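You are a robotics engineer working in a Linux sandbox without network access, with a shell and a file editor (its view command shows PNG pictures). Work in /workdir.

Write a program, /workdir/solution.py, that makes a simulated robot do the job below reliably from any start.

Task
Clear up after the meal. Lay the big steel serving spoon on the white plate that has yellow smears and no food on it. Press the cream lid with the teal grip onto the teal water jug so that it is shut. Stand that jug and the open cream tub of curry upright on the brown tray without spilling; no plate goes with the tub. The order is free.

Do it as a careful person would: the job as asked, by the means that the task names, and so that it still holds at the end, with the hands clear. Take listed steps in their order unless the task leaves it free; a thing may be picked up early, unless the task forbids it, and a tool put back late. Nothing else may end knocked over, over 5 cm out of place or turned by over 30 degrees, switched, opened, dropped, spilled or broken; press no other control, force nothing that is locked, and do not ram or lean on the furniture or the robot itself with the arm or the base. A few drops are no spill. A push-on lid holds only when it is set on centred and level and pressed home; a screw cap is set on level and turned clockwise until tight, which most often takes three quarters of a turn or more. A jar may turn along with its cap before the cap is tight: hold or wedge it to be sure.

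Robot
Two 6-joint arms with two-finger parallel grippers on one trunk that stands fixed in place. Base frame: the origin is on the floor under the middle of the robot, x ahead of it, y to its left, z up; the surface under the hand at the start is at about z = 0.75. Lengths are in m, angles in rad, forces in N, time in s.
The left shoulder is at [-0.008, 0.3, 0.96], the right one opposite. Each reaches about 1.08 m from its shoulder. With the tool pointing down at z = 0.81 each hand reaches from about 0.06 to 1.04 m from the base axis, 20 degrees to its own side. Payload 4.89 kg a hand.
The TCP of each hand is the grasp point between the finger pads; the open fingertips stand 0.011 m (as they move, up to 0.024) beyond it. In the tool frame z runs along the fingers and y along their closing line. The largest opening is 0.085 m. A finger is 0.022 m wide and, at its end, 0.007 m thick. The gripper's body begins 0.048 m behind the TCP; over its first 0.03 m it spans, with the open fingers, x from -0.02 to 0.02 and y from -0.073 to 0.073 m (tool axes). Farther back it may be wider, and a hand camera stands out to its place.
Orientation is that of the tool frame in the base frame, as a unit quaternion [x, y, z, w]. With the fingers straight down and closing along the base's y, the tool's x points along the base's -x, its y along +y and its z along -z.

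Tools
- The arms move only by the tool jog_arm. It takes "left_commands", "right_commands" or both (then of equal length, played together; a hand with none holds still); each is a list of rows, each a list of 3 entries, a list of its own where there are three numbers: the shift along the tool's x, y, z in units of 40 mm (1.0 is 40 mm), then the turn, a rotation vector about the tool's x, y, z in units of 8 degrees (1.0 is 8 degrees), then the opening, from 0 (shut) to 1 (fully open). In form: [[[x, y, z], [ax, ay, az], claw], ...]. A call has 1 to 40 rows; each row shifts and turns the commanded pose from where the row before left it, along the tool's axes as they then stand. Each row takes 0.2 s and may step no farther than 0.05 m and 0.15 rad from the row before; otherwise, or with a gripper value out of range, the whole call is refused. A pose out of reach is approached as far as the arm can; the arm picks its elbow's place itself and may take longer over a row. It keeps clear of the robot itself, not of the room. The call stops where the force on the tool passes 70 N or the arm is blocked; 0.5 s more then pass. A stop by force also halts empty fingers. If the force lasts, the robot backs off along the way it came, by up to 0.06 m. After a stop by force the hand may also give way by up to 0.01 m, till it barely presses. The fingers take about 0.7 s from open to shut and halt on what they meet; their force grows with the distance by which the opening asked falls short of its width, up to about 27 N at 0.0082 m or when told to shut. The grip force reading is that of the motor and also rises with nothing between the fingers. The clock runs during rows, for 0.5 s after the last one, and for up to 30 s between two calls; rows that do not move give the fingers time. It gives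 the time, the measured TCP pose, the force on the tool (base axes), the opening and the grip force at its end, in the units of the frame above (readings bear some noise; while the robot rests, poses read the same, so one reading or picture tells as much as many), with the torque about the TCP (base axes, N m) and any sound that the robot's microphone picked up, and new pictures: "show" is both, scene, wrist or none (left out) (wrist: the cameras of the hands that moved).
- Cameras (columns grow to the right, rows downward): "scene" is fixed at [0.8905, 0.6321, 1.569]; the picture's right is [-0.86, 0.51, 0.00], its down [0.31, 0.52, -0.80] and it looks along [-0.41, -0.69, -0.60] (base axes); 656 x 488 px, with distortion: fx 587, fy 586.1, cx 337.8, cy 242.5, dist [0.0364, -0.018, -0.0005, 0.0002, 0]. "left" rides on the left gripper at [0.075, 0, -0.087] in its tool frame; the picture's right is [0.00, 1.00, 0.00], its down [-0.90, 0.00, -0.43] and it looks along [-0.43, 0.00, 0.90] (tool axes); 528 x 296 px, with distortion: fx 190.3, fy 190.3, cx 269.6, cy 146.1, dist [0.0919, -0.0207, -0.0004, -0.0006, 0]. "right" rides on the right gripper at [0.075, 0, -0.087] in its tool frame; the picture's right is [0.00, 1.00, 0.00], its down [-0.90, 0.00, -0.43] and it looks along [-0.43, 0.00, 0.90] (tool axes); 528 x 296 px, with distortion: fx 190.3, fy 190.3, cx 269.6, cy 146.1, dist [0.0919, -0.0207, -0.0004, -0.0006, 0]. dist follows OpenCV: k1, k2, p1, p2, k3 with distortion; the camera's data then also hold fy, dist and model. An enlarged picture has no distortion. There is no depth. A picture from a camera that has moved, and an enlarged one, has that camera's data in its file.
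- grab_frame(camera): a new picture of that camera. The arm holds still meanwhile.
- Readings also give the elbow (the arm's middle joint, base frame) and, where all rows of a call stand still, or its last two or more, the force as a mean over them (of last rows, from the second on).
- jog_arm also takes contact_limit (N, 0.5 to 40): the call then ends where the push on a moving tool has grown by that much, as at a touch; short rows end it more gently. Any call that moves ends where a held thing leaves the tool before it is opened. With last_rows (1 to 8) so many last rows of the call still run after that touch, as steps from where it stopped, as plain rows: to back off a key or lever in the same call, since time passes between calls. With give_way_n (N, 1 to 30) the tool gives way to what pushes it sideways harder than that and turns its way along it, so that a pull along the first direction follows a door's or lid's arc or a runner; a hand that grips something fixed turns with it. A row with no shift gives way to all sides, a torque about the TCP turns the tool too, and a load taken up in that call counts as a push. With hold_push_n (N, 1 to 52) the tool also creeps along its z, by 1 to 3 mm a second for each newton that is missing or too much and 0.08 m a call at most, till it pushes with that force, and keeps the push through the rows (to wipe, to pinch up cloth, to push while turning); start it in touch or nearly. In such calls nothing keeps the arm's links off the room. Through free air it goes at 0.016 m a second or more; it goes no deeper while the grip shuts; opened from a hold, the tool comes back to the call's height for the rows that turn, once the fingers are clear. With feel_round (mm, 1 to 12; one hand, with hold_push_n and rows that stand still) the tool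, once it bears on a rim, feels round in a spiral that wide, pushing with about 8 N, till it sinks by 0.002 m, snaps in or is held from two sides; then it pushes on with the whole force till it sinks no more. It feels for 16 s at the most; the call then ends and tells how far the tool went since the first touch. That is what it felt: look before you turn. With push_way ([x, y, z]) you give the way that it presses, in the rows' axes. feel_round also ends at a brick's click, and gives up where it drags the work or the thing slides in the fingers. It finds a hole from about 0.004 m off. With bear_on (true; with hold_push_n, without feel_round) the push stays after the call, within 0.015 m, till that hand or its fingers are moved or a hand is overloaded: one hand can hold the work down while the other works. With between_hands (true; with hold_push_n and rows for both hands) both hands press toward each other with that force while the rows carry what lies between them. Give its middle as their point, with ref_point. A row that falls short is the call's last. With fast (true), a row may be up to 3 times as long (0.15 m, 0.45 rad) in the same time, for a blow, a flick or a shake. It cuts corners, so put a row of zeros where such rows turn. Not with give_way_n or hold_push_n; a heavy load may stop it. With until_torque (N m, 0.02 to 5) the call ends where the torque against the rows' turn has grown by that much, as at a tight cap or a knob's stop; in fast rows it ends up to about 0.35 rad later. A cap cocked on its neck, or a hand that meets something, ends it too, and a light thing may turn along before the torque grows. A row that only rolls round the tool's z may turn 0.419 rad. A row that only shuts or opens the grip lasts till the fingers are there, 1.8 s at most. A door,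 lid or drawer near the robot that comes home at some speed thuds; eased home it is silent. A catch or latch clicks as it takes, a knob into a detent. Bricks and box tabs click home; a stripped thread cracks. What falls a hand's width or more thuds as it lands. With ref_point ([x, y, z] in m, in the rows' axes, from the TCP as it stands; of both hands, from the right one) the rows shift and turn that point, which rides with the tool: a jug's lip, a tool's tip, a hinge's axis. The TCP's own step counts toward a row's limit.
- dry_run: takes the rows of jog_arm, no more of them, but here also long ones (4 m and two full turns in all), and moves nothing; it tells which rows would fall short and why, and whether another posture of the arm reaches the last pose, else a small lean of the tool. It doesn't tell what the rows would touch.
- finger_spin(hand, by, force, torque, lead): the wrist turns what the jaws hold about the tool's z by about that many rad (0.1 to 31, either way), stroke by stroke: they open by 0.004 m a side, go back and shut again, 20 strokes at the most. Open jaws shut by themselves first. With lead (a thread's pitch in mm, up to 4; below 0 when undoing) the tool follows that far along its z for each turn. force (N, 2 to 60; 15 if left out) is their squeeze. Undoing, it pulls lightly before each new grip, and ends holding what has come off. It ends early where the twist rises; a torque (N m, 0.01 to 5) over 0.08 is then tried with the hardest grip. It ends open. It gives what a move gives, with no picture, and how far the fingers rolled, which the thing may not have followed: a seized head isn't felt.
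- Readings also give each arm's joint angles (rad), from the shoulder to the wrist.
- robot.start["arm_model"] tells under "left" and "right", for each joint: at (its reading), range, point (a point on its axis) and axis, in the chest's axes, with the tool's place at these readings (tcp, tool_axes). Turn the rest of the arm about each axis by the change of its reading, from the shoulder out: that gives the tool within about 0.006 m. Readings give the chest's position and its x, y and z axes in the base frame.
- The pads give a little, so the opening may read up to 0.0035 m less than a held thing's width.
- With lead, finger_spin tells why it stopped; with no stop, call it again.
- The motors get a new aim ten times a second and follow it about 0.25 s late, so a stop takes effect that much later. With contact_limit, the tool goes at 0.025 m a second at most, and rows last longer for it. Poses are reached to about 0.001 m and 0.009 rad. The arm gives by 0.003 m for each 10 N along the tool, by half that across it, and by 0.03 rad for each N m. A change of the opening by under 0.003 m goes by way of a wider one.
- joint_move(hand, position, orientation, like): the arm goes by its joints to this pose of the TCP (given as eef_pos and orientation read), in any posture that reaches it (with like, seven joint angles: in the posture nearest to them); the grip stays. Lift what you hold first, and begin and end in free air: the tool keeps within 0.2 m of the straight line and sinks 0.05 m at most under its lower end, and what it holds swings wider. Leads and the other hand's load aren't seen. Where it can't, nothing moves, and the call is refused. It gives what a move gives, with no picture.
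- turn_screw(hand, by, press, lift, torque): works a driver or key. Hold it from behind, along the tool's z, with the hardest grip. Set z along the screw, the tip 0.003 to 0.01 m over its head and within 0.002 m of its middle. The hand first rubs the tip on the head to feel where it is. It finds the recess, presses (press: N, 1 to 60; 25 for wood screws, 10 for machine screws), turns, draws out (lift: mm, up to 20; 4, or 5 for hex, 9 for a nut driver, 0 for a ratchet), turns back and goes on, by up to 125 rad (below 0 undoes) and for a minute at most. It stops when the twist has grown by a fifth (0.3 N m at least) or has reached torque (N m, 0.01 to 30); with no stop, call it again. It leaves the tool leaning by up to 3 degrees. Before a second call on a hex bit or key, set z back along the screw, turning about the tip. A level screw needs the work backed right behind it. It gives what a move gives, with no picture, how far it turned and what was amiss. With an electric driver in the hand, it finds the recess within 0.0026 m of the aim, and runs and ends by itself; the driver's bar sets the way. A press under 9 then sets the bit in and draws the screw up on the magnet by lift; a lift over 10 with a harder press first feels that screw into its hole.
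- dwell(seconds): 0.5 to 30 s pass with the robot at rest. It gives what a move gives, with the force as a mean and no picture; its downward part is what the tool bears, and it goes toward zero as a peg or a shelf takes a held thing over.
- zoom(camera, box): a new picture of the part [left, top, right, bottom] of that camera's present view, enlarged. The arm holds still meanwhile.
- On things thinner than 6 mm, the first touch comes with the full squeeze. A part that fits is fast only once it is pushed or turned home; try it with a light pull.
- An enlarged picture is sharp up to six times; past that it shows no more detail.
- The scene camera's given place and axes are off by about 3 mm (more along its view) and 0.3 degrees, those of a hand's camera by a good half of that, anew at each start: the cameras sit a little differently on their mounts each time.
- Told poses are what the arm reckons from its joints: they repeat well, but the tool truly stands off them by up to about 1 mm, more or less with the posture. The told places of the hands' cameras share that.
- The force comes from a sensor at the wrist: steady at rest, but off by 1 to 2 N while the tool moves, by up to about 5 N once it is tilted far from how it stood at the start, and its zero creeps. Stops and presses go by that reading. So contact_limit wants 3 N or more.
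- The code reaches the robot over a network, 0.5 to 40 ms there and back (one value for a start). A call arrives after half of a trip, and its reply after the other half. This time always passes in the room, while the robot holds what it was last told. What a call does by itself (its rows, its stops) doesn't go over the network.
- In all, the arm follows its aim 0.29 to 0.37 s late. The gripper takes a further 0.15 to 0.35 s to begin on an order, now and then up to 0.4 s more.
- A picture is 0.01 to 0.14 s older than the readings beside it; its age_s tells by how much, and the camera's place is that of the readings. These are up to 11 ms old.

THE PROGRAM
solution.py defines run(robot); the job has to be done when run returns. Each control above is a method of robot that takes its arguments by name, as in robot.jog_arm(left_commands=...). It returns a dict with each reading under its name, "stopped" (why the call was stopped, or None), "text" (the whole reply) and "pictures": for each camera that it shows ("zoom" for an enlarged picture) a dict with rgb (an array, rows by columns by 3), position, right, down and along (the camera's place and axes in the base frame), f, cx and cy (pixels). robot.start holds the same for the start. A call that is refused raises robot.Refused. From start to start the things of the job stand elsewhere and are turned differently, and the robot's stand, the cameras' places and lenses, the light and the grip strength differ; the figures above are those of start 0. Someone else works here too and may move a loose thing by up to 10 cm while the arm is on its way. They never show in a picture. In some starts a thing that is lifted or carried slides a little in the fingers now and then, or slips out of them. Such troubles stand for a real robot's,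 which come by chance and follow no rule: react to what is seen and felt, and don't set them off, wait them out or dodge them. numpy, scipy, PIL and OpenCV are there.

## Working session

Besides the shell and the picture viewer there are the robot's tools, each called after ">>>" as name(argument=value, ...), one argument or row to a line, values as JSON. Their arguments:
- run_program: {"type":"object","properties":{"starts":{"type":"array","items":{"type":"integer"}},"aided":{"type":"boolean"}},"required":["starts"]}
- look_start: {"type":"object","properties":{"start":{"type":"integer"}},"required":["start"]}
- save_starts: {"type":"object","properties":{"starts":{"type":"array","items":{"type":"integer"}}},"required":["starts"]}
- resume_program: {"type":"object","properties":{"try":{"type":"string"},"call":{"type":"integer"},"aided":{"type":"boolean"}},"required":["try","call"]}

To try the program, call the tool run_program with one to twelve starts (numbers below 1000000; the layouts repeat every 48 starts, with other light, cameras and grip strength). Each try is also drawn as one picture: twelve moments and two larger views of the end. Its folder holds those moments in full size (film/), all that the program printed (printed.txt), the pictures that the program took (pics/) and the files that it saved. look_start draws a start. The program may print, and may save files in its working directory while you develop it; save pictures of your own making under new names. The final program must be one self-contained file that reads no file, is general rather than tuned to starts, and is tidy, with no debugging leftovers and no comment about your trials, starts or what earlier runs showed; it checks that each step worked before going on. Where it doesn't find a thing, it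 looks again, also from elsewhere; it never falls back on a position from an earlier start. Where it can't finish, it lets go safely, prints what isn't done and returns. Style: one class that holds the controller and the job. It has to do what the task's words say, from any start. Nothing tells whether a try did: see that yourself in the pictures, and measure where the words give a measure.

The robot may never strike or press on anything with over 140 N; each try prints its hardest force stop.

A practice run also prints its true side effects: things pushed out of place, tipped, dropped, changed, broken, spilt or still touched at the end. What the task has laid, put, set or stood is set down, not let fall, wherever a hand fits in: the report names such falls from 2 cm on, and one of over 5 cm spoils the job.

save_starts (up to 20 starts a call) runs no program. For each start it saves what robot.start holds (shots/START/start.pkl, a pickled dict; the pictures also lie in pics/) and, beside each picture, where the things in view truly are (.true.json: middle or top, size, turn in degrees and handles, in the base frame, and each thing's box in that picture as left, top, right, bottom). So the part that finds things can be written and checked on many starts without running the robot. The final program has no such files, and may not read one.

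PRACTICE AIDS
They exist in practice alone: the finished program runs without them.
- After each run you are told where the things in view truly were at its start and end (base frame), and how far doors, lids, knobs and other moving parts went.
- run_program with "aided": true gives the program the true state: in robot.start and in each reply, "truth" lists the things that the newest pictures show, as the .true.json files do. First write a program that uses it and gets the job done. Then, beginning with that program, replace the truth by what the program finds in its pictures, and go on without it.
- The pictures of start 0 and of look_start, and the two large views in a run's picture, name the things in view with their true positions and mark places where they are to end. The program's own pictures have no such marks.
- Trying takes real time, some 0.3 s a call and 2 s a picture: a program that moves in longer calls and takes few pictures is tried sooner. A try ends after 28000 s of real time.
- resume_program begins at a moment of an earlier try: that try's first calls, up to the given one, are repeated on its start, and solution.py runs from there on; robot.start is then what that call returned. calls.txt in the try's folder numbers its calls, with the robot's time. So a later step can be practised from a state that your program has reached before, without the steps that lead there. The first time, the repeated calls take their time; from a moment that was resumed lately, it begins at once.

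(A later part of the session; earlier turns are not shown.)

```bash
cd /workdir && cat src/a_head.py src/b_vision.py
```

```text
"""Clear up after the meal: jug and curry tub onto the tray, lid onto the jug, spoon onto its plate.

Things are found by matching their outlines and colours in the pictures.
A place is (x, y, z, turn, pitch, roll): of a thing's outline, or of a hand's TCP.
At (0, 0, 0) a hand points down and closes along y, with its camera on the near side.
Lengths are in m, angles in degrees, forces in N.
"""
import itertools
import re
from collections import namedtuple

import cv2
import numpy as np
from scipy.spatial.transform import Rotation

TABLE = 0.75
SIDES = {"left": 1, "right": -1}
TOOL_FLIP = np.array([-1.0, 1.0, -1.0])  # between the axes of a hand's place and those of its tool frame


# ---------------------------------------------------------------- geometry

def place(xy, z, turn=0.0, pitch=0.0, roll=0.0):
    return np.array([xy[0], xy[1], z, turn, pitch, roll], float)


def raised(at, by):
    return at + np.array([0, 0, by, 0, 0, 0])


def toward(angle):
    return np.stack([np.cos(np.radians(angle)), np.sin(np.radians(angle))], -1)


def bearing(vector):
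    return np.degrees(np.arctan2(vector[..., 1], vector[..., 0]))


def wrapped(angle):
    return (angle + 180.0) % 360.0 - 180.0


def unit(vectors):
    return vectors / np.linalg.norm(vectors, axis=-1, keepdims=True)


def apart(a, b):
    return float(np.hypot(a[0] - b[0], a[1] - b[1]))


def is_leaning(at):
    return np.hypot(at[4], at[5]) > 4


def is_on_table(at):
    return at[2] < TABLE + 0.018


def axes(at):
    """Rotation matrices of one place or of many. A positive pitch lowers the +x end."""
    turns = Rotation.from_euler("ZYX", at[..., 3:].reshape(-1, 3), degrees=True)
    return turns.as_matrix().reshape(*at.shape[:-1], 3, 3)


def angles(matrix):
    return Rotation.from_matrix(matrix).as_euler("ZYX", degrees=True)


def spread(at, points):
    """Where points given in a place's own axes lie, for one place or for many."""
    return at[..., None, :3] + np.asarray(points) @ np.swapaxes(axes(at), -1, -2)


def joined(at, offset):
    """Where a place given in another place's own axes lies. Either may be many."""
    position = at[..., :3] + (axes(at) @ offset[..., :3, None])[..., 0]
    return np.concatenate([position, angles(axes(at) @ axes(offset))], -1)


def inverse(at):
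    return np.r_[-at[:3] @ axes(at), angles(axes(at).T)]


def backed(at, by):
    """A hand's place drawn back along its fingers."""
    return joined(at, place((0, 0), by))


# ---------------------------------------------------------------- what the things look like

Shape = namedtuple("Shape", "heights points tangents colour patch halo turns tilt sure")


def arc(radius, start=0.0, end=360.0, centre=(0.0, 0.0)):
    return np.array(centre) + np.array(radius) * toward(np.linspace(start, end, 60))


def rounded_box(length, width, corner):
    inner = np.array([length, width]) / 2 - corner
    line = np.vstack([arc(corner, a, a + 90, inner * np.sign(toward(a + 45))) for a in (0, 90, 180, 270)])
    return np.vstack([line, line[:1]])


def spouted(radius, tip):
    return np.vstack([(tip, 0), arc(radius, 21, 339), (tip, 0)])


def grid(xs, ys, z):
    return np.array([(x, y, z) for x in xs for y in ys])


def level(points, z):
    return np.c_[points, np.full(len(points), z)]


def traced(lines, count):
    """Evenly spaced points of some lines, with their tangents."""
    lines = [line if line.shape[1] == 3 else level(line, 0.0) for line in lines]
    starts = np.vstack([line[:-1] for line in lines])
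    steps = np.vstack([np.diff(line, axis=0) for line in lines])
    lengths = np.linalg.norm(steps, axis=1)
    ends = np.cumsum(lengths)
    marks = (np.arange(count) + 0.5) / count * ends[-1]
    i = np.searchsorted(ends, marks)
    tangents = steps[i] / lengths[i, None]
    return starts[i] + tangents * (marks - ends[i] + lengths[i])[:, None], tangents


def dotted(line, z, count=16):
    return traced([level(line, z)], count)[0]


def shape(heights, lines, colour=None, patch=None, halo=None, turns=range(0, 360, 4), tilt=0.0, sure=0.6):
    """An outline and the heights over the table at which to seek it.

    Its colour is on the patch and not on the halo. It counts as seen from a likeness of `sure`.
    """
    return Shape(heights, *traced(lines, 180), colour, patch, halo, turns, tilt, sure)


SPOON_SIDE = np.array([(-105, 0), (-100, 5), (-91, 8.5), (-80, 9.8), (-60, 9), (-40, 7.2), (-20, 5.6),
                       (0, 4.7), (20, 4.6), (36, 5), (46, 8.5)]) / 1000
SHAPES = {
    "tray": shape([0.02], [rounded_box(0.428, 0.318, 0.042), level(rounded_box(0.392, 0.282, 0.03), -0.016)],
                  "brown", dotted(rounded_box(0.41, 0.3, 0.04), 0, 32), dotted(rounded_box(0.45, 0.34, 0.05), 0, 32),
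                  range(-90, 90, 2), sure=0.52),
    "jug": shape([0.22], [spouted(0.0753, 0.106), arc(0.0722, 25, 335)],
                 "teal", grid(np.linspace(-0.106, -0.086, 5), (-0.004, 0.004), -0.014), dotted(arc(0.045), -0.014)),
    "lid": shape([0.016, 0.034, 0.226], [spouted(0.0745, 0.107)],
                 "teal", grid(np.linspace(-0.018, 0.018, 9), (0,), 0.008), dotted(arc(0.042), 0.008)),
    "tub": shape([0.067, 0.084], [rounded_box(0.141, 0.1335, 0.026), rounded_box(0.13, 0.1225, 0.022)],
                 "curry", grid(np.linspace(-0.04, 0.04, 5), np.linspace(-0.036, 0.036, 5), -0.04),
                 dotted(rounded_box(0.135, 0.128, 0.022), -0.04), range(-90, 90, 4)),
    "spoon": shape([0.033, 0.021, 0.009],
                   [SPOON_SIDE, SPOON_SIDE * (1, -1), arc((0.029, 0.0273), -160, 160, (0.075, 0))],
                   "steel", dotted(arc(0.018, centre=(0.075, 0)), 0), dotted(arc(0.038, -150, 150, (0.075, 0)), 0),
                   range(0, 360, 3), tilt=3.0),
    "plate": shape([0.027], [arc(0.0925), arc(0.0895)], turns=[0], sure=0.55),
    "other jug": shape([0.243], [arc(0.081)], "pink", dotted(arc(0.065), 0), dotted(arc(0.1), 0), [0]),
}
# The edges of an open finger's pad that its hand's camera sees, in the axes of the hand's place.
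PAD_EDGES = np.array([(-11.3, 43.5, -11), (-11.3, 43.5, 27.6), (-11.3, 51.8, 27.6), (-11.3, 51.8, -11),
                      (-11.3, 43.5, -11), (11.3, 43.5, -11), (11.3, 43.5, 20)]) / 1000
PADS = shape([], [PAD_EDGES, PAD_EDGES * (1, -1, 1)])
# Bounds of log(red / green) and of log(green / blue), with the light's own tint taken out.
COLOURS = {
    "teal": ((-2.0, -0.14), (-0.13, 0.2)),
    "curry": ((0.1, 0.7), (0.7, 9.0)),
    "brown": ((0.07, 0.38), (0.02, 0.33)),
    "pink": ((0.17, 0.6), (-0.25, 0.04)),
    "steel": ((0.05, 0.19), (0.08, 0.31)),
}


# ---------------------------------------------------------------- finding things in pictures

def developed(picture):
    """The picture with its logarithm and its white-balanced tints added."""
    light = np.log(picture["rgb"].astype(np.float32) + 6)
    smooth = cv2.GaussianBlur(light, (0, 0), 0.9)
    tint = smooth[..., :2] - smooth[..., 1:]
    pale = (smooth[..., 1] >= np.percentile(smooth[..., 1], 60)) & (np.abs(tint).max(-1) < 0.3)
    if pale.any():
        tint = tint - np.median(tint[pale], axis=0)
    return dict(picture, light=light, tint=tint)


def project(picture, points):
    """Column and row of points in a picture, and whether they are in view."""
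    rays = points - picture["position"]
    depth = np.maximum(rays @ picture["along"], 1e-3)
    x, y = rays @ picture["right"] / depth, rays @ picture["down"] / depth
    r2 = np.minimum(x * x + y * y, 3.0)
    k1, k2, p1, p2, k3 = picture.get("dist", np.zeros(5))
    radial = 1 + r2 * (k1 + r2 * (k2 + r2 * k3))
    u = picture["cx"] - 0.5 + picture["f"] * (x * radial + 2 * p1 * x * y + p2 * (r2 + 2 * x * x))
    v = picture["cy"] - 0.5 + picture.get("fy", picture["f"]) * (y * radial + p1 * (r2 + 2 * y * y) + 2 * p2 * x * y)
    rows, columns = picture["rgb"].shape[:2]
    return u, v, (r2 < 3.0) & (u > 1) & (u < columns - 2) & (v > 1) & (v < rows - 2)


def sample(picture, image, points):
    """An image's values at a two-dimensional array of points, and whether they are in view."""
    u, v, seen = project(picture, points)
    return cv2.remap(image, u.astype(np.float32), v.astype(np.float32), cv2.INTER_LINEAR,
                     borderMode=cv2.BORDER_REPLICATE), seen


def pixel_size(picture, at):
    return float(np.linalg.norm(at[:3] - picture["position"]) / picture["f"])


def plane_grid(at, count, cell):
    """A square of points in a place's plane; its x grows along the first index, its y along the second."""
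    offsets = np.arange(-count, count + 1) * cell
    return spread(at, np.dstack(np.meshgrid(offsets, offsets, [0.0], indexing="ij")))


def colour_mask(picture, colour):
    low, high = np.transpose(COLOURS[colour])
    return ((picture["tint"] > low) & (picture["tint"] < high)).all(-1).astype(np.float32)


def edge_maps(picture, plane, blur, ways):
    """For each of so many directions, how clearly an edge faces that way at each point of a plane."""
    top, seen = sample(picture, cv2.GaussianBlur(picture["light"], (0, 0), blur), plane)
    gx, gy = (cv2.Sobel(top, cv2.CV_32F, *order, scale=1 / 8) for order in ((0, 1), (1, 0)))
    cos, sin = (gx * gx - gy * gy).mean(-1), (2 * gx * gy).mean(-1)
    power = np.hypot(cos, sin) + 1e-12
    clear = power / (power + 0.012 ** 2) * cv2.erode(seen.astype(np.float32), None)
    return [cv2.dilate(clear * np.maximum((cos * c + sin * s) / power, 0) ** 6, np.ones((3, 3)))
            for c, s in toward(np.arange(ways) * 360 / ways).astype(np.float32)]


def candidates(picture, name, near, radius, most):
    """(score, place) where a thing's outline and colour fit best, within a radius and in the same plane."""
    form, ways = SHAPES[name], 18
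    size = np.linalg.norm(form.points, axis=1).max() + 0.02
    cell = max(0.9 * pixel_size(picture, near), size / 70, radius / 200)
    inner, border = int(radius / cell) + 1, int(size / cell) + 2
    plane = plane_grid(near, inner + border, cell)
    edges = edge_maps(picture, plane, max(0.6, 0.5 * cell / pixel_size(picture, near)), ways)
    if form.colour:
        coloured = np.multiply(*sample(picture, colour_mask(picture, form.colour), plane + (0, 0, form.patch[0, 2])))

    def gathered(maps, points):
        total = np.zeros((2 * inner + 1,) * 2, np.float32)
        for image, (i, j) in zip(maps, np.rint(points[:, :2] / cell).astype(int) + border):
            total += image[i:i + 2 * inner + 1, j:j + 2 * inner + 1]
        return total / len(points)

    scores = []
    for turn in form.turns:
        turned = axes(place((0, 0), 0, turn)).T
        facing = np.rint((bearing(form.tangents[::2] @ turned) + 90) * ways / 180).astype(int) % ways
        score = gathered([edges[k] for k in facing], form.points[::2] @ turned)
        if form.colour:
            patch, halo = (gathered(itertools.repeat(coloured), p @ turned) for p in (form.patch, form.halo))
            score *= (0.3 + 0.7 * patch) * (1 - 0.7 * halo)
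        scores.append(score)
    best, best_turn = np.max(scores, axis=0), np.argmax(scores, axis=0)
    found = []
    for _ in range(most):
        i, j = np.unravel_index(best.argmax(), best.shape)
        if best[i, j] < 0.2:
            break
        offset = place(np.subtract((i, j), inner) * cell, 0, form.turns[best_turn[i, j]])
        found.append((best[i, j], joined(near, offset)))
        cv2.circle(best, (int(j), int(i)), int(0.25 * size / cell), 0, -1)
    return found


def edge_strengths(picture, image, span, form, places):
    """How much more the light changes across an outline than along it, at each point of it."""
    points = spread(places, form.points)
    rays = unit(points - picture["position"])
    across = unit(np.cross(rays, form.tangents @ np.swapaxes(axes(places), -1, -2)))

    def change(way):
        (a, seen), (b, _) = (sample(picture, image, points + s * way) for s in (span, -span))
        return np.sqrt(((a - b) ** 2).mean(-1)) * seen

    return np.maximum(change(across) - 2 * change(np.cross(rays, across)), 0)


def fitted(pictures, form, at, slack):
    """A place moved onto the edges in some pictures; `slack` is how far each of its six numbers may be off."""
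    pixels = np.array([pixel_size(picture, at) for picture in pictures])
    random = np.random.default_rng(0)
    ray = at[:3] - pictures[0]["position"]
    for spans, share in ((np.maximum(0.002, 1.3 * pixels), 1.0), (np.maximum(0.0007, 0.8 * pixels), 0.4)):
        views = [(picture, cv2.GaussianBlur(picture["light"], (0, 0), 0.7 * span / pixel), span)
                 for picture, span, pixel in zip(pictures, spans, pixels)]
        width = np.multiply(slack, share)
        for _ in range(8):
            steps = random.normal(size=(120, 6)) * width
            tries = at + steps
            tries[:, :2] += steps[:, 2:3] * ray[:2] / ray[2]
            scores = sum(np.log1p(edge_strengths(*view, form, tries) / 0.04).mean(-1) for view in views)
            best = np.argsort(scores)[-15:]
            at, width = tries[best].mean(0), 0.3 * width + 0.7 * np.sqrt((steps[best] ** 2).mean(0))
    return at


def outline_shown(picture, form, at):
    """The share of an outline that shows at a place."""
    pixel = pixel_size(picture, at)
    span = max(0.001, pixel)
    image = cv2.GaussianBlur(picture["light"], (0, 0), 0.7 * span / pixel)
    return float(np.minimum(edge_strengths(picture, image, span, form, at[None]) / 0.04, 1).mean())


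def likeness(picture, form, at):
    """The share of an outline that shows at a place, lessened where the colours do not suit."""
    score = outline_shown(picture, form, at)
    if form.colour:
        mask = colour_mask(picture, form.colour)
        patch, halo = (coloured[seen].sum() / max(seen.sum(), 1) for coloured, seen in
                       (sample(picture, mask, spread(at[None], p)) for p in (form.patch, form.halo)))
        score *= min(1.0, 0.2 + 1.6 * patch) * (1 - 0.7 * halo)
    return score


def ranked(pairs):
    return sorted(pairs, key=lambda pair: -pair[0])


def sightings(picture, name, near, radius, most, leans):
    """(likeness, place) of what looks like a thing within a radius, the best first."""
    form = SHAPES[name]
    rough = [pair for height, lean in itertools.product(form.heights, leans)
             for pair in candidates(picture, name, place(near, TABLE + height, 0, *lean), radius, most)]
    found = []
    for _, at in ranked(rough)[:most]:
        shift = max(0.002, 1.2 * pixel_size(picture, at))
        close = np.linalg.norm(at[:3] - picture["position"]) < 0.35  # only then does its size tell its height
        slack = (0.005, 2.5, 4, 4) if is_leaning(at) else (0.002 * close, 2.5, form.tilt * close, 0)
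        at = fitted([picture], form, at, (shift, shift, *slack))
        found.append((likeness(picture, form, at), at))
    return ranked(found)


def plate_marks(picture, plate):
    """The shares of a plate that are smeared yellow and that are covered with food."""
    plane = plane_grid(raised(plate, -0.01), 40, 0.002)
    tint, seen = sample(picture, picture["tint"], plane)
    inside = seen & (np.linalg.norm(plane[..., :2] - plate[:2], axis=-1) < 0.078)
    red, yellow = cv2.GaussianBlur(tint, (0, 0), 0.8)[inside].T
    food = (red > 0.14) & (yellow > 0.28)
    smeared = ~food & (red > -0.1) & (yellow > np.percentile(yellow, 20) + 0.07)
    return float(smeared.mean()), float(food.mean())
```

```bash
cd /workdir && cat src/c_plan.py
```

```text
# ---------------------------------------------------------------- grips, room for the arm, routes

# Grips are hand places in the thing's axes, spots are the thing's places in the axes of what it goes onto.
Chore = namedtuple("Chore", "words onto grips spots opening widths touch open_vessel")
Plan = namedtuple("Plan", "cost name hand grip spot")


def wall_grips(walls, z, slant):
    """Pinches of a vessel's wall, given by direction and distance, with the camera on either side."""
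    return [place(distance * toward(way), z, way + 90 * side, 0, slant * side)
            for way, distance in walls for side in (-1, 1)]


def tray_spots(z):
    return np.array([place((x, y), z, turn) for x in (-0.105, 0.105) for y in (-0.04, 0, 0.04)
                     for turn in range(0, 360, 15)])


CHORES = {
    "jug": Chore("stand the jug on the tray", "tray",
                 wall_grips([(way, 0.0725) for way in (90, 270, 60, 120, 240, 300)], -0.024, 2), tray_spots(0.202),
                 opening=0.5, widths=(0.001, 0.012), touch=9, open_vessel=True),
    "lid": Chore("press the lid onto the jug", "jug",
                 [place((0, 0), 0.014, turn) for turn in (4, 184)], np.array([place((0, 0), 0.004)]),
                 opening=0.4, widths=(0.004, 0.013), touch=4, open_vessel=False),
    "spoon": Chore("lay the serving spoon on the smeared plate", "plate",
                   [place((x, 0), 0.01, turn) for x in (-0.005, -0.03) for turn in (0, 180)],
                   np.array([place(-0.012 * toward(turn), 0.002, turn, 3) for turn in range(135, 226, 15)]),
                   opening=0.33, widths=(0.004, 0.022), touch=3, open_vessel=False),
    "tub": Chore("stand the curry tub on the tray", "tray",
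                 wall_grips([(0, 0.061), (180, 0.061), (90, 0.0565), (270, 0.0565)], -0.007, 19), tray_spots(0.047),
                 opening=0.35, widths=(0.001, 0.009), touch=4, open_vessel=True),
}
HOVER = 0.15  # how far a hand stands back from a grip to look at the thing
LIFT = 0.046  # clears plates and the tray's rim
TOO_TIGHT = 4.0  # the crowding from which a move is not tried
# Things as upright cylinders (x, y, radius), with their foot and top measured from the outline.
BULKS = {
    "tub": ([(0, 0, 0.086)], -0.063, 0.0),
    "jug": ([(0, 0, 0.077), (-0.1, 0, 0.027), (0.085, 0, 0.023)], -0.218, 0.0),
    "lid": ([(0, 0, 0.076), (0.085, 0, 0.023)], -0.016, 0.014),
    "spoon": ([(-0.085, 0, 0.02), (-0.03, 0, 0.02), (0.075, 0, 0.03)], -0.016, 0.005),
    "other jug": ([(0, 0, 0.09)], -0.243, 0.02),
}
HAND_BULK = np.array([(0, 0, -0.024, 0.03), (0, 0.04, 0.02, 0.035), (0, -0.04, 0.02, 0.035), (-0.075, 0, 0.06, 0.04)])
ARM_RADII = np.array([0.06, 0.07, 0.082, 0.065, 0.065, 0.065, 0.08])  # round the points of arm_pose
WAITING_ARM = np.array([0.18, 0.33, 1.45, 0.065])  # the cylinder of the left upper arm while its hand waits


def cylinders(name, at, top):
    """Rows (x, y, z, radius) of a thing at a place, with the z of their top or of their foot."""
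    circles, *ends = BULKS[name]
    circles = np.array(circles)
    return np.c_[spread(at, level(circles[:, :2], ends[top])), circles[:, 2]]


def obstacles_among(things, *but):
    """The cylinders of the things that stand higher than plates."""
    return np.reshape([row for name, at in things.items() if name in BULKS and name not in but
                       for row in cylinders(name, at, top=True) if row[2] > TABLE + 0.035], (-1, 4))


def laden_bulk(name, grip):
    return np.vstack([HAND_BULK, cylinders(name, inverse(grip), top=False)])


def arm_pose(hand, places):
    """The way the arm points, points along its wrist and forearm, and the reach to spare outward and inward."""
    side, link, offset = SIDES[hand], 0.408, 0.134
    base, up = np.array([0.06, 0.42 * side, 0.96]), axes(places)[..., 2]
    wrist = places[..., :3] + 0.242 * up
    out = np.linalg.norm((wrist - base)[..., :2], axis=-1)
    way = bearing(wrist - base) + side * np.degrees(np.arcsin(np.minimum(offset / out, 1)))
    across = toward(way + 90) @ np.eye(2, 3)
    knuckle = wrist - 0.1 * unit(np.cross(across, up))
    forearm = knuckle + side * offset * across
    span = np.linalg.norm(forearm - base, axis=-1)
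    bend = np.sqrt(np.maximum(link ** 2 - span ** 2 / 4, 0))[..., None]
    elbow = (base + forearm) / 2 + bend * np.cross(unit(forearm - base), across)
    points = [wrist, knuckle] + [forearm + share * (elbow - forearm) for share in (0, 0.25, 0.5, 0.75, 1)]
    return way, np.stack(points, -2), np.stack([2 * link - 0.015 - span, out - 0.2], -1)


def unwound(hand, places):
    """The same places, their turns counted so that the wrist passes no end stop between any two."""
    way, places = arm_pose(hand, places)[0], places.copy()
    places[..., 3] = way + wrapped(places[..., 3] - way)
    return places


def crowding(hand, places, obstacles, bulk=HAND_BULK):
    """A cost for each place: near 0 with room to spare, 1 at an obstacle or at the end of the arm's range."""
    way, links, reach = arm_pose(hand, places)
    obstacles = np.vstack([obstacles, WAITING_ARM * (1, -SIDES[hand], 1, 1)])
    roll = (170 - np.abs(wrapped(places[..., 3] - way))) / 500
    feet = np.concatenate([spread(places, bulk[:, :3]), links - np.outer(ARM_RADII, (0, 0, 1))], -2)[..., None, :]
    radii = np.r_[bulk[:, 3], ARM_RADII][:, None]
    beside = np.linalg.norm(feet[..., :2] - obstacles[:, :2], axis=-1) - radii - obstacles[:, 3]
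    gaps = np.maximum(beside, feet[..., 2] - obstacles[:, 2]).min(-1)
    return np.exp(-np.concatenate([gaps, reach, roll[..., None]], -1) / 0.01).sum(-1)


def route(hand, start, goal, obstacles, bulk=HAND_BULK, low=False):
    """The cost and the places of the best of many curves that bend aside and upward, or only aside if `low`."""
    ends = unwound(hand, np.array([start, goal]))
    aside = toward(bearing(goal - start) + 90)
    t = np.linspace(0, 1, 31)[:, None]
    weights = np.hstack([(1 - t) ** 3, t ** 3, 3 * t * (1 - t) ** 2, 3 * t ** 2 * (1 - t)])
    curves = []
    for bend, rise in itertools.product(np.linspace(-0.25, 0.25, 11), [0] if low else [-0.2, 0, 0.06, 0.12, 0.2, 0.3]):
        pulls = ends + place(bend * aside, 0)
        pulls[:, 2] = np.maximum(ends[:, 2], ends[:, 2].max() + rise)
        curves.append(weights @ np.vstack([ends, pulls]))
    curves = np.array(curves)
    tight = crowding(hand, curves, obstacles, bulk)
    lengths = np.linalg.norm(np.diff(curves[..., :3], axis=1), axis=-1).sum(-1)
    costs = tight.max(-1) - tight[:, 0] + np.minimum(tight, 1).mean(-1) + 0.2 * lengths
    return costs.min(), curves[costs.argmin()]


def plans_for(things, name, hands=SIDES):
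    """Hands, grips and spots for a chore, beginning with those that leave the most room all the way."""
    chore, plans = CHORES[name], []
    obstacles = obstacles_among(things, name)
    for hand, (rank, grip) in itertools.product(hands, enumerate(chore.grips)):
        bulk = laden_bulk(name, grip)
        ends = unwound(hand, joined(np.vstack([things[name], joined(things[chore.onto], chore.spots)]), grip))
        costs = np.r_[crowding(hand, ends[:1], obstacles) + 0.01 * rank,
                      crowding(hand, ends[1:], obstacles_among(things, name, chore.onto))]
        costs += crowding(hand, backed(ends, HOVER), obstacles) + crowding(hand, raised(ends, LIFT), obstacles, bulk)
        costs += np.abs(ends[:, 3] - ends[0, 3]) / 2000
        best_turns = {tuple(chore.spots[k - 1, :2]): k for k in np.argsort(-costs) if k}
        for k in best_turns.values():
            if costs[0] + costs[k] < TOO_TIGHT:
                way = route(hand, *raised(ends[[0, k]], LIFT), obstacles, bulk, chore.open_vessel)[0]
                plans.append(Plan(costs[0] + way + costs[k], name, hand, grip, chore.spots[k - 1]))
    return sorted((plan for plan in plans if plan.cost < TOO_TIGHT), key=lambda plan: plan.cost)


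def with_foresight(things, jug_plans):
    """The best plan for each spot of the tall jug, with the cost of the other chores added."""
    for plan in {tuple(plan.spot[:2]): plan for plan in reversed(jug_plans)}.values():
        then, cost = dict(things, jug=joined(things["tray"], plan.spot)), plan.cost
        for name, chore in CHORES.items():
            if name != "jug" and name in then and chore.onto in then:
                plans = plans_for(then, name)
                cost += plans[0].cost if plans else 2 * TOO_TIGHT
                then[name] = joined(then[chore.onto], plans[0].spot) if plans else then[name]
        yield plan._replace(cost=cost)


def jog_rows(path, step, claw):
    """Rows for jog_arm that follow a path by so many m each at the most, and turn at a pace to match."""
    changes = np.diff(path, axis=0)
    efforts = np.maximum(np.linalg.norm(changes[:, :3], axis=1) / step,
                         np.linalg.norm(changes[:, 3:], axis=1) / min(7.0, 220 * step))
    marks = np.r_[0, np.cumsum(efforts + 1e-9)]
    even = np.linspace(0, marks[-1], int(np.ceil(marks[-1])) + 1)
    places = np.transpose([np.interp(even, marks, column) for column in path.T])
    tools = axes(places) * TOOL_FLIP
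    return [[(shift @ a / 0.04).tolist(), (Rotation.from_matrix(a.T @ b).as_rotvec(degrees=True) / 8).tolist(), claw]
            for shift, a, b in zip(np.diff(places[:, :3], axis=0), tools, tools[1:])]
```

```bash
cd /workdir && sed -n 1,330p src/d_job.py
```

```text
# ---------------------------------------------------------------- the controller and the job

# Where a hand waits, out of the other's way and with the table in view.
POSTS = {hand: place((0.36, 0.62 * side), 1.3, -62 * side, -25) for hand, side in SIDES.items()}
LOOKOUTS = [("right", place((0.41, -0.15), 1.25, 172, 30)), ("right", place((0.52, -0.22), 1.28, 0, 12)),
            ("right", place((0.58, -0.25), 1.18, 90, 12)), ("left", place((0.55, 0.15), 1.25, 0, 15)),
            ("left", place((0.42, -0.02), 1.2, -45, 0))]
EXPECTED = 0.12  # added to the likeness of a thing that is seen where it was
LEANS = [(0, 0), *(12 * toward(np.arange(0, 360, 45)))]  # pitch and roll: a thing astray may lie on a rim


class Setback(Exception):
    """A step did not work out."""


class ClearUp:
    """One hand works at a time while the other waits at its post and watches."""

    def __init__(self, robot):
        self.robot = robot
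        self.state = robot.start
        self.hand = "left"
        self.claws = dict.fromkeys(SIDES, 1.0)
        self.camera_errors = {hand: [] for hand in SIDES}
        self.things = {}  # where each thing was last known to be
        self.unsure = set(SHAPES)  # things to be searched for before they are used
        self.astray = set()  # things that have come down on their way, perhaps askew
        self.underplate = None
        self.close_up = None  # the picture that bore out the last sighting
        self.load = None  # the plan of the thing in the fingers
        self.hoist = LIFT  # how high the hand goes for its load to hang clear
        self.misses = []  # grips at which the fingers got no hold
        self.regrips = []  # things that were set back because they slid as they were lifted
        self.snapped = False

    # ------------------------------------------------------------ moving

    def here(self, hand=None):
        hand = hand or self.hand
        tool = Rotation.from_quat(self.state[f"{hand}_orientation"]).as_matrix()
        return np.r_[self.state[f"{hand}_eef_pos"], angles(tool * TOOL_FLIP)]

    def width(self):
        return self.state[f"{self.hand}_gripper_width"]

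    def load_place(self):
        return joined(self.here(), inverse(self.load.grip))

    def unload(self):
        """Notes where the load has left the fingers and gives its name."""
        name = self.load.name
        self.things[name], self.load = self.load_place(), None
        return name

    def listen(self):
        """The lid snaps as it goes home and pops as it comes off."""
        for sound in re.findall(r"\b(snap|pop)\b", " ".join(re.findall("heard.*", self.state["text"]))):
            self.snapped = sound == "snap"

    def jog(self, rows, **options):
        """Plays rows with the working hand and tells whether they ended at a touch."""
        for first in range(0, len(rows), 40):
            self.state = self.robot.jog_arm(**{f"{self.hand}_commands": rows[first:first + 40]}, **options)
            stopped = self.state["stopped"] or ""
            self.listen()
            if self.load and ("left the tool" in stopped or self.width() < CHORES[self.load.name].widths[0] / 2):
                name = self.unload()
                self.astray.add(name)
                raise Setback(f"the {name} slipped out of the fingers")
            if "as was asked" in stopped:
                return True
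            if stopped:
                raise Setback(stopped)
        return False

    def hold_still(self, rows=1, **options):
        self.jog([[[0, 0, 0], [0, 0, 0], self.claws[self.hand]]] * rows, **options)

    def set_claw(self, opening):
        self.claws[self.hand] = opening
        self.hold_still()

    def move(self, path, step=0.03, **options):
        """Goes straight to a place, or through many, and tells whether it ended at a touch."""
        path = unwound(self.hand, np.vstack([self.here(), path]))
        return self.jog(jog_rows(path, step, self.claws[self.hand]), **options)

    def arrive(self, goal):
        """Makes up what a move fell short by."""
        if np.linalg.norm((self.here() - goal)[:3]) > 0.0015:
            self.move(goal, 0.01)
        if np.linalg.norm((self.here() - goal)[:3]) > 0.01:
            raise Setback("the hand did not get to its place")

    def travel(self, goal):
        """Goes to a place round the things on the table; with an open vessel slowly, low and in short legs."""
        gently = bool(self.load) and CHORES[self.load.name].open_vessel
        room = [obstacles_among(self.things)]
        if self.load:
            room = obstacles_among(self.things, self.load.name), laden_bulk(self.load.name, self.load.grip)
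        cost, path = route(self.hand, self.here(), goal, *room, low=gently)
        if cost > TOO_TIGHT:
            raise Setback("the hand has no clear way")
        if gently:
            for leg in np.array_split(np.arange(1, len(path)), 1 + int(apart(path[0], goal) / 0.08)):
                path[:, 2] += self.make_up_slide()
                self.move(path[leg], 0.02)
        else:
            self.move(path[1:], 0.04)
        self.arrive(path[-1])

    def use(self, hand):
        if hand != self.hand:
            self.travel(POSTS[self.hand])
            self.hand = hand

    # ------------------------------------------------------------ looking

    def corrected(self, camera, picture):
        if self.camera_errors.get(camera):
            error = axes(self.here(camera)) @ np.median(self.camera_errors[camera], axis=0)
            return dict(picture, position=picture["position"] - error)
        return picture

    def frame(self, camera):
        """A whole picture. Open fingers in it tell how their camera truly sits on its mount."""
        picture = developed(self.robot.grab_frame(camera=camera)["pictures"][camera])
        if self.claws.get(camera) == 1.0:
            hand = self.here(camera)
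            pads = fitted([picture], PADS, hand, (0.002, 0.002, 0.003, 0, 0, 0))
            self.camera_errors[camera].append((pads - hand)[:3] @ axes(hand))
        return self.corrected(camera, picture)

    def enlarged(self, camera, frame, name, at):
        """An enlarged picture of a thing's place, or None if that is mostly out of view."""
        outline = SHAPES[name].points
        u, v, seen = project(frame, spread(at, outline + 0.025 * unit(outline)))
        if seen.mean() < 0.3:
            return None
        rows, columns = frame["rgb"].shape[:2]
        box = np.clip([u.min(), v.min(), u.max() + 1, v.max() + 1], 0, [columns, rows] * 2).astype(int).tolist()
        return self.corrected(camera, developed(self.robot.zoom(camera=camera, box=box)["pictures"]["zoom"]))

    def is_as_before(self, name, at):
        if name not in self.things:
            return False
        folds = {"plate": 0, "tub": 2, "tray": 2}.get(name, 1)
        return apart(at, self.things[name]) < 0.025 and abs(wrapped(folds * (at - self.things[name])[3])) < 15

    def is_the_plate(self, picture, at):
        if self.is_as_before("plate", at):
            return True
        if self.underplate is not None and apart(at, self.underplate) < 0.06:
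            return False
        smeared, food = plate_marks(picture, at)
        return smeared > 0.08 and food < 0.08

    def sight(self, camera, frame, name, near, radius, most=3):
        """The place of a thing within a radius, borne out by an enlarged picture, or None."""
        best, top, tried = None, SHAPES[name].sure, []
        leans = LEANS if name in self.astray and name != "spoon" else LEANS[:1]
        for hint, rough in sightings(frame, name, near, radius, most, leans):
            if hint < 0.3 or top > 0.75:
                break
            if any(apart(rough, other) < 0.025 for other in tried):
                continue
            tried.append(rough)
            picture = self.enlarged(camera, frame, name, rough)
            for score, at in sightings(picture, name, rough, 0.03, 2, leans) if picture else []:
                score += EXPECTED * self.is_as_before(name, at)
                if score > top and (name != "plate" or self.is_the_plate(picture, at)):
                    best, top, self.close_up = at, score, picture
        return best

    def search(self, *names):
        """Looks over the whole table, from one lookout after another, until all these things are found."""
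        for hand, lookout in LOOKOUTS:
            missing = [name for name in names if name in self.unsure]
            if not missing:
                return
            self.use(hand)
            self.travel(lookout)
            frame = self.frame(hand)
            for name in missing:
                at = self.sight(hand, frame, name, lookout, 0.6, most=12)
                if at is not None:
                    self.things[name] = at
                    self.unsure.remove(name)
                if self.underplate is None:
                    self.underplate = self.things.get("tub")
        if self.unsure.intersection(names):
            raise Setback(f"the {min(self.unsure.intersection(names))} is nowhere to be seen")

    def look_at(self, name):
        """Finds a thing anew with the working hand, else from elsewhere. Tells whether it is where it was."""
        before = self.things[name]
        at = self.sight(self.hand, self.frame(self.hand), name, before, 0.13)
        if at is None:
            self.unsure.add(name)
            self.search(name)
            return False
        if name == "tub" and abs(wrapped(at[3] - before[3])) > 90:  # it looks the same after half a turn
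            at = joined(at, place((0, 0), 0, 180))
        unmoved, self.things[name] = self.is_as_before(name, at), at
        return unmoved

    def has_moved(self, name):
        """Whether the first camera that sees a thing sees it away from its place, which is then renewed."""
        for camera in sorted(SIDES, key=lambda hand: hand != self.hand):
            at = self.sight(camera, self.frame(camera), name, self.things[name], 0.13)
            if at is not None:
                self.unsure.discard(name)
                if self.is_as_before(name, at):
                    return False
                self.things[name] = at
                return True
        return False

    # ------------------------------------------------------------ handling

    def plan(self, name, hands=SIDES):
        """The best plan among the grips that have failed the least."""
        plans = plans_for(self.things, name, hands)
        if not plans:
            self.unsure |= {name, CHORES[name].onto}
            raise Setback(f"no hand has room to carry the {name}")
        misses = [self.misses.count((name, plan.hand, *plan.grip)) for plan in plans]
        plans = [plan for plan, count in zip(plans, misses) if count == min(misses)]
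        return min(with_foresight(self.things, plans) if name == "jug" else plans, key=lambda plan: plan.cost)

    def drop_place(self, plan):
        return joined(joined(self.things[CHORES[plan.name].onto], plan.spot), plan.grip)

    def inspect_goal(self, name):
        """Looks closely at what a thing goes onto, with the hand that is to carry it."""
        for _ in range(4):
            plan = self.plan(name)
            self.use(plan.hand)
            self.travel(backed(self.drop_place(plan), HOVER))
            if self.look_at(CHORES[name].onto):
                return
        raise Setback(f"the {CHORES[name].onto} is not seen clearly")

    def hover(self, name, hands):
        """Brings a hand over a thing until it sees it where it expected it."""
        for _ in range(4):
            plan = self.plan(name, hands)
            self.use(plan.hand)
            self.travel(backed(joined(self.things[name], plan.grip), HOVER))
            if self.look_at(name):
                return plan
        raise Setback(f"the {name} is not seen clearly")

    def measure(self, name):
        """A second, nearer view tells how high a thing lies and whether it leans."""
        frame, form = self.frame(self.hand), SHAPES[name]
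        at = fitted([self.close_up, frame], form, self.things[name], (0.001, 0.001, 0.006, 1, 3, 3 * (name != "spoon")))
        if outline_shown(frame, form, at) < 0.4:
            raise Setback(f"the {name} is no longer under the hand")
        at[4:] *= is_leaning(at) and not is_on_table(at)
        self.things[name] = at

    def free_spoon(self):
        """Looks for a plate's rim in the fingers' way and drags the spoon from it, pressing on its free end."""
        spoon = self.things["spoon"]
        spine = np.array([place(point, TABLE + 0.012, self.here()[3])
                          for point in spread(spoon, grid(np.linspace(-0.08, 0.075, 12), (0,), 0))])
        ends = spine[[0, -1]]
        tight = crowding(self.hand, ends, obstacles_among(self.things))
        self.release()
        for score, plate in sightings(self.frame(self.hand), "plate", spoon, 0.2, 3, LEANS[:1]):
            nearest = min(spine, key=lambda at: apart(at, plate))
            if score > SHAPES["plate"].sure and apart(nearest, plate) < 0.118:
                end = ends[np.argmax([apart(at, plate) for at in ends] - 0.01 * tight)]
                self.set_claw(0.0)
                self.travel(raised(end, 0.07))
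                self.move(end, 0.005, contact_limit=3.5)
                self.move(self.here() + place(0.06 * toward(bearing(nearest - plate)), 0), 0.005, hold_push_n=7)
                self.move(raised(self.here(), 0.03))
                raise Setback("the spoon lay against a plate")

    def grasp(self, plan):
        name, chore = plan.name, CHORES[plan.name]
        self.claws[self.hand] = chore.opening
        self.move(backed(joined(self.things[name], plan.grip), 0.07))
        self.measure(name)
        grounded = name == "spoon" and is_on_table(self.things[name])
        if grounded:
            self.free_spoon()
            self.claws[self.hand] = chore.opening
        grips = joined(self.things[name] * [(1, 1, 1, 1, 1, 1), (1, 1, 1, 1, 0, 0)], plan.grip)
        leaning, upright = crowding(self.hand, grips, obstacles_among(self.things, name))
        grip = grips[0] if leaning < upright + 0.7 else grips[1]
        self.arrive(backed(grip, 0.06))
        if self.move(backed(grip, -0.01 * grounded), 0.005, contact_limit=3.5):  # the table under a spoon is felt for
            self.move(backed(self.here(), 0.002))
        if self.here()[2] < grip[2] + 0.018:
            self.set_claw(0.0)
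        if not chore.widths[0] < self.width() < chore.widths[1]:
            self.misses.append((name, plan.hand, *plan.grip))
            raise Setback(f"the fingers did not get hold of the {name}")
        self.load = plan

    def seen_grip(self, unseen_slide=0.0):
        """The grip as the hand's camera shows it. A load that it does not make out counts as slid by so much."""
        hand, frame, form = self.here(), self.frame(self.hand), SHAPES[self.load.name]
        found = [(0.42, raised(self.load.grip, unseen_slide))]
        for slid in (0, 0.008, 0.016, 0.024):
            guess = joined(backed(hand, -slid), inverse(self.load.grip))
            at = fitted([frame], form, guess, (0.002, 0.002, 0.002, 0, 0, 0))
            in_view = max(project(frame, spread(at, form.points))[2].mean(), 0.3)
            found.append((outline_shown(frame, form, at) / in_view - 12 * apart(at, guess), joined(inverse(at), hand)))
        return ranked(found)[0][1]

    def slide(self):
        """How far the load has slid down in the fingers. They hide too much of the spoon to tell."""
        return 0.0 if self.load.name == "spoon" else self.seen_grip(0.035)[2] - self.load.grip[2]

    def ask_regrip(self):
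        """Has the load set down right where it is and gripped anew, unless that has not helped before."""
        name = self.load.name
        if self.regrips.count(name) < 3:
            self.regrips.append(name)
            self.things[name] = raised(self.load_place(), -self.hoist)
            raise Setback(f"the {name} has slid in the fingers")

    def make_up_slide(self):
        """Rises if the load has come to hang too low, and tells by how much."""
        slide = self.slide()
        if self.load.name == "jug" and slide > 0.025:  # it would swing by its rim
```

```bash
cd /workdir && sed -n 331,700p src/d_job.py
```

```text
            self.astray.add("jug")
            self.ask_regrip()
        rise = LIFT + slide - 0.008 - self.hoist
        if rise < 0.004:
            return 0.0
        self.hoist += rise
        self.move(raised(self.here(), rise), 0.008)
        return rise

    def lift(self):
        self.hoist = LIFT
        self.move(raised(self.here(), LIFT), 0.008)
        if self.slide() > 0.011:
            self.ask_regrip()

    def carry(self):
        """Brings the load over its spot and follows a goal that has been moved."""
        onto = CHORES[self.load.name].onto
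        self.travel(raised(self.drop_place(self.load), self.hoist))
        if onto != "jug" and self.has_moved(onto):  # the lid hides the jug, so its seat is felt
            self.travel(raised(self.drop_place(self.load), self.hoist))

    def lower(self, drop):
        """Lowers the load until it is borne and tells how far over the expected height that was."""
        for _ in range(2):  # a very early touch has to be felt twice
            if not self.move(raised(drop, -0.025), 0.003, contact_limit=CHORES[self.load.name].touch):
                raise Setback(f"nothing bears the {self.load.name}")
            if self.here()[2] < drop[2] + 0.022:
                break
        return self.here()[2] - drop[2]

    def press_lid(self):
        seat = self.drop_place(self.load._replace(grip=self.seen_grip()))
        self.arrive(raised(seat, 0.03))
        if self.lower(seat) > 0.006:
            if "lid" in self.astray:  # it hangs askew and settles when it is let go
                return
            raise Setback("the lid did not sink into the jug's mouth")
        for force in (30, 35, 45):
            self.hold_still(8, hold_push_n=force)
            if self.snapped:
                return
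            self.set_claw(CHORES["lid"].opening)  # lets a cocked lid settle
            self.set_claw(0.0)

    def release(self):
        """Opens the fingers and draws them out, to where their camera shows what they held."""
        if self.load:
            self.set_claw(CHORES[self.unload()].opening)
        elif self.claws[self.hand] == 0.0:
            self.set_claw(0.35)
        if self.claws[self.hand] < 1.0:
            clear = backed(self.here(), HOVER)
            self.move(clear)
            self.set_claw(1.0)
            self.arrive(clear)

    def put_back(self):
        """After a setback: sets the load down where it came from, else where it is, and frees the hand."""
        try:
            if self.load:
                home = joined(self.things[self.load.name], self.load.grip)
                if apart(home, self.here()) > 0.01:
                    floor = max(home[2], self.drop_place(self.load)[2])
                    self.move(raised(self.here(), max(0.0, floor + self.hoist - self.here()[2])), 0.01)
                    self.travel(raised(home, self.hoist))
                self.lower(home)
        except Setback:
            if self.load:
                below = raised(self.here(), TABLE - self.here()[2])
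                self.move(below, 0.004, contact_limit=CHORES[self.load.name].touch)
        self.release()

    # ------------------------------------------------------------ the job

    def in_place(self, name):
        onto = CHORES[name].onto
        if self.unsure & {name, onto}:
            return False
        x, y, z = joined(inverse(self.things[onto]), self.things[name])[:3]
        if onto == "tray":
            return abs(x) < 0.135 and abs(y) < 0.08
        return np.hypot(x, y) < 0.06 and abs(z) < 0.03

    def is_done(self, name):
        return self.in_place(name) and name not in self.astray and (name != "lid" or self.snapped)

    def do(self, name):
        onto, hands = CHORES[name].onto, SIDES
        if name == "jug" and self.in_place("lid"):
            raise Setback("the lid covers the jug's rim")
        if name == "lid":
            self.snapped = False
            if not self.is_done("jug"):
                raise Setback("the jug has to stand on the tray first")
            if not self.in_place("lid"):
                self.inspect_goal(name)
                hands = [self.hand]
        plan = self.hover(name, hands)
        if self.is_done(name):
            return
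        self.grasp(plan)
        self.lift()
        self.carry()
        if name == "lid":
            self.press_lid()
        else:
            self.lower(self.drop_place(plan))
        self.release()
        self.astray.discard(name)
        self.look_at(name)
        if name != "lid":
            self.has_moved(onto)
        if not self.is_done(name):
            raise Setback(f"the {name} is not home on the {onto}")

    def attempt(self, step, *arguments):
        """Runs a step and tells whether it worked."""
        try:
            step(*arguments)
            return True
        except (Setback, self.robot.Refused) as trouble:
            print(f"Setback: {trouble}.")
            return False

    def persist(self, name):
        """Tries a chore a few times, as long as its things can be found."""
        for _ in range(5):
            if not self.attempt(self.search, name, CHORES[name].onto):
                return
            if self.is_done(name) or self.attempt(self.do, name):
                return
            self.attempt(self.put_back)

    def review(self):
        """Makes sure that everything is still where it was left."""
        self.use(LOOKOUTS[0][0])
        self.travel(LOOKOUTS[0][1])
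        for name in ("tray", "plate", *CHORES):
            if name in self.things and not (name == "jug" and self.snapped):  # a shut jug goes with its lid
                self.has_moved(name)

    def work(self):
        self.attempt(self.search, *SHAPES)
        for _ in range(2):
            for name in CHORES:
                self.persist(name)
            self.attempt(self.review)
            if all(map(self.is_done, CHORES)):
                break
        self.attempt(self.travel, POSTS[self.hand])
        undone = [chore.words for name, chore in CHORES.items() if not self.is_done(name)]
        print("Not done: " + "; ".join(undone) + "." if undone else "All done.")


def run(robot):
    ClearUp(robot).work()
```

```bash
cd /workdir && cat dev/oj.py dev/wb.py dev/ends.py dev/hook.py; ls runs | tail -30; ls runs | wc -l
```

```text
import sys,glob,json,numpy as np
sys.path.insert(0,'/workdir')
from PIL import Image
import solution as S
def load(f):
    j=json.load(open(f[:-4]+'.json')); p={k:(np.array(v) if isinstance(v,list) else v) for k,v in j.items()}
    p['rgb']=np.array(Image.open(f).convert('RGB')); return S.developed(p)
if __name__=='__main__':
    at=S.place((.595,-.47),S.TABLE+.243); form=S.SHAPES['other jug']
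    ims=[]
    for f in sorted(glob.glob('runs/031_start298797/pics/0[0-3]*.png'))[3:]:
        p=load(f); u,v,seen=S.project(p,S.spread(at,form.points))
        if seen.mean()<.8: continue
        s=S.sightings(p,'other jug',at,.03,2,[(0,0)])
        t,_=S.sample(p,p['tint'],S.spread(at[None],form.patch)); c,_=S.sample(p,p['rgb'],S.spread(at[None],form.patch))
        print(f[-14:],round(seen.mean(),2),[round(a,2) for a,b in s],round(S.outline_shown(p,form,s[0][1]),2) if s else None,np.median(t[0],0).round(3),np.median(c[0],0))
        ims.append(f)
    M=Image.new('RGB',(1056,592))
    for k,f in enumerate(ims[:4]):
        im=Image.open(f).convert('RGB'); im.thumbnail((528,296)); M.paste(im,((k%2)*528,(k//2)*296))
    M.save('view/m3.png')
import glob,numpy as np,cv2,pickle
from multiprocessing import Pool
np.set_printoptions(precision=3,suppress=True,linewidth=200)
def white(rgb):
    light=np.log(rgb.astype(np.float32)+6); smooth=cv2.GaussianBlur(light,(0,0),.9); tint=smooth[...,:2]-smooth[...,1:]
    pale=(smooth[...,1]>=np.percentile(smooth[...,1],60))&(np.abs(tint).max(-1)<.3)
    return np.median(tint[pale],axis=0) if pale.any() else np.zeros(2)
def one(d):
    cv2.setNumThreads(1); out=[]; cam=None
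    for f in sorted(glob.glob(d+'/pics/*.png')):
        kind=f[:-4].split('_')[-1]
        if kind=='scene' or '/000_' in f: continue
        if kind!='zoom': cam=kind
        out.append((f,cam,kind=='zoom',white(cv2.imread(f)[...,::-1])))
    return out
if __name__=='__main__':
    ds=sorted(glob.glob('runs/02[1-4]_*')+glob.glob('runs/031_*'))
    R=Pool().map(one,ds); F=[];Z=[];M=[];first=[]
    for r in R:
        for cam in('left','right'):
            w=[x[3] for x in r if x[1]==cam and not x[2]]; m=np.median(w,0); M.append(m); first.append(w[0]-m)
            for x in r:
                if x[1]==cam: (Z if x[2] else F).append(x[3]-m)
    q=[0,.2,2,50,98,99.8,100]
    for n,a in(('camera',M),('first',first),('frames',F),('zooms',Z)): print(n,len(a)); print(np.percentile(a,q,axis=0).T)
import sys,glob
from PIL import Image, ImageDraw
run=sys.argv[1]; starts=sys.argv[2:]
ims=[]
for s in starts:
    f=sorted(glob.glob(f'runs/{run}_start{s}/film/*.png'))[-1]
    im=Image.open(f).convert('RGB'); ImageDraw.Draw(im).text((4,4),s,fill=(255,255,0)); ims.append(im)
w,h=ims[0].size
n=len(ims); c=2; r=(n+1)//2
M=Image.new('RGB',(w*c,h*r))
for i,im in enumerate(ims): M.paste(im,((i%c)*w,(i//c)*h))
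M.save(sys.stdout.buffer,'PNG')


# ======== dev only ========
import pickle, time as _time
np.set_printoptions(precision=3,suppress=True,linewidth=200)
_LOG=[]; _DATA=[]; _T={}
def _log(*a): _LOG.append(' '.join(str(x) for x in a))
def _true(name):
    n,s,off,h={'tray':('canteen tray',.43,0,.02),'jug':('water jug',.229,.009,.218),'lid':('jug lid',.182,-.0163,.016),'tub':('food tub',.136,0,.063),'spoon':('serving spoon',.208,0,0),'plate':('curry plate',.185,0,.027),'other jug':('jug lid',.162,0,0)}[name]
    for (a,b),t in _T.items():
        if a==n and abs(b-s)<.003:
            z=t['foot_top_z'][0]+h
            if name=='other jug': z=TABLE+.243
            if name=='spoon': z=t['centre'][2]+.007
            return place(np.array(t['centre'][:2])+off*toward(t['yaw']),z,t['yaw']+(180 if name=='spoon' else 0))
class _Robot:
    def __init__(s,r): s.r=r; s.start=r.start; s.Refused=r.Refused; s.job=None; s.upd(r.start)
    def upd(s,r):
        for t in r.get('truth') or []:
            k=(t['name'],t.get('size',[0])[0]); o=_T.get(k); _T[k]=t
            if o and 'piece' not in k[0] and 'scrap' not in k[0] and 'crumb' not in k[0] and 'tumbler' not in k[0] and 'centre' in t and np.linalg.norm(np.array(t['centre'])-o['centre'])>.004:
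                j=s.job
                if j.load and j.load.name in k[0] and k[1] not in(.241,.162):
                    _log('     held',(joined(inverse(j.here()),_true(j.load.name))-inverse(j.load.grip))[:4]*[1e3,1e3,1e3,1],'tilt',t.get('tilt'))
                else: _log('     MOVED',k,o['centre'],o.get('yaw'),'->',t['centre'],t.get('yaw'),t.get('tilt'))
    def __getattr__(s,n):
        def f(**kw):
            r=getattr(s.r,n)(**kw)
            if n=='jog_arm':
                h=s.job.hand; s.job.state=r
                _log(f"  t={r['time']:.1f} {h[0]} n={len(kw[h+'_commands'])}",{k:v for k,v in kw.items() if 'comm' not in k} or '',np.round(s.job.here()[:3],4).tolist(),np.round(s.job.here()[3:],1).tolist(),'F',r[h+'_force'],'M',r[h+'_moment'],'w',r[h+'_gripper_width'],(r['stopped'] or '')[:60],*[l for l in r['text'].split('\n') if 'heard' in l or 'leant' in l])
            s.upd(r); return r
        return f
_sightings=sightings
def sightings(picture,name,near,radius,most,leans):
    f=_sightings(picture,name,near,radius,most,leans); t=_true(name)
    def d(p):
        if t is None: return str(np.round(p[:5],3).tolist())
        e=p-t; e[3]=0 if name in('plate','other jug') else wrapped(2*e[3])/2 if name in('tub','tray') else wrapped(e[3])
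        return ('T'+str(np.round(e[:5]*[1e3,1e3,1e3,1,1],1).tolist())) if apart(p,t)<.02 else 'F'+str(np.round(p[:6 if len(leans)>1 else 2],2).tolist())
    _log('    see',name,('lean ' if len(leans)>1 else '')+('zoom' if radius<.04 else f'r={radius}'),*[f'{l:.2f}{d(p)}'.replace(' ','') for l,p in f[:3 if radius>.04 else 1]],np.array(plate_marks(picture,f[0][1])) if f and name=='plate' and radius<.04 else '')
    _DATA.append((name,{k:v for k,v in picture.items() if k not in('light','tint')},near,radius,most,t))
    return f
_shown=outline_shown; _H=[]
def outline_shown(picture,form,at):
    import sys
    l=_shown(picture,form,at); who=sys._getframe(1).f_code.co_name
    if who!='likeness':
        name=[n for n in SHAPES if SHAPES[n] is form][0]; t=_true(name); _H.append((l if who=='measure' else l/max(project(picture,spread(at,form.points))[2].mean(),.3)-12*apart(at,sys._getframe(1).f_locals['guess']),at))
        if who=='measure' or len(_H)==4:
            b,a=max(_H,key=lambda p:p[0]); o=max([x for x,y in _H if abs(y[2]-a[2])>.007]+[0]); _H.clear()
            _log('    close',name,round(b,2),'' if t is None else (a-t)[:3]*1e3,who.strip('<>'),'other',round(o,2),a[4:]); _DATA.append((name,{k:v for k,v in picture.items() if k not in('light','tint')},a,0,who,t))
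    return l
def _wrap(n):
    g=getattr(ClearUp,n)
    def f(s,*a,**k):
        if n!='plan': _log(n.upper(),*[x for x in a if isinstance(x,(str,list))])
        try: r=g(s,*a,**k)
        except Setback as e:
            if n=='do': _log('SETBACK',e)
            raise
        if n=='plan': _log('PLAN',r.name,r.hand,round(r.cost,2),r.grip,r.spot)
        elif r is not None and n in('lower','has_moved'): _log('  ->',n,r)
        return r
    setattr(ClearUp,n,f)
for _n in 'do plan search grasp lift carry lower press_lid release put_back review has_moved'.split():
    if hasattr(ClearUp,_n): _wrap(_n)
def run(robot):
    _LOG.clear(); _DATA.clear(); _T.clear()
    r=_Robot(robot); j=r.job=ClearUp(r)
    try: _main(j)
    finally:
        open('log.txt','w').write('\n'.join(_LOG)+'\n'); pickle.dump(_DATA,open('data.pkl','wb')); print('t',j.state['time'])
def _main(j): j.work()
026_start200
026_start201
026_start202
026_start203
026_start204
026_start205
027_start318273
028_start318273
029_start201
029_start203
029_start204
029_start205
029_start206
030_start201
030_start203
030_start204
030_start205
030_start206
031_start11020
031_start134353
031_start175464
031_start216575
031_start257686
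031_start298797
031_start339908
031_start381019
031_start422130
031_start463241
031_start52131
031_start93242
160
```

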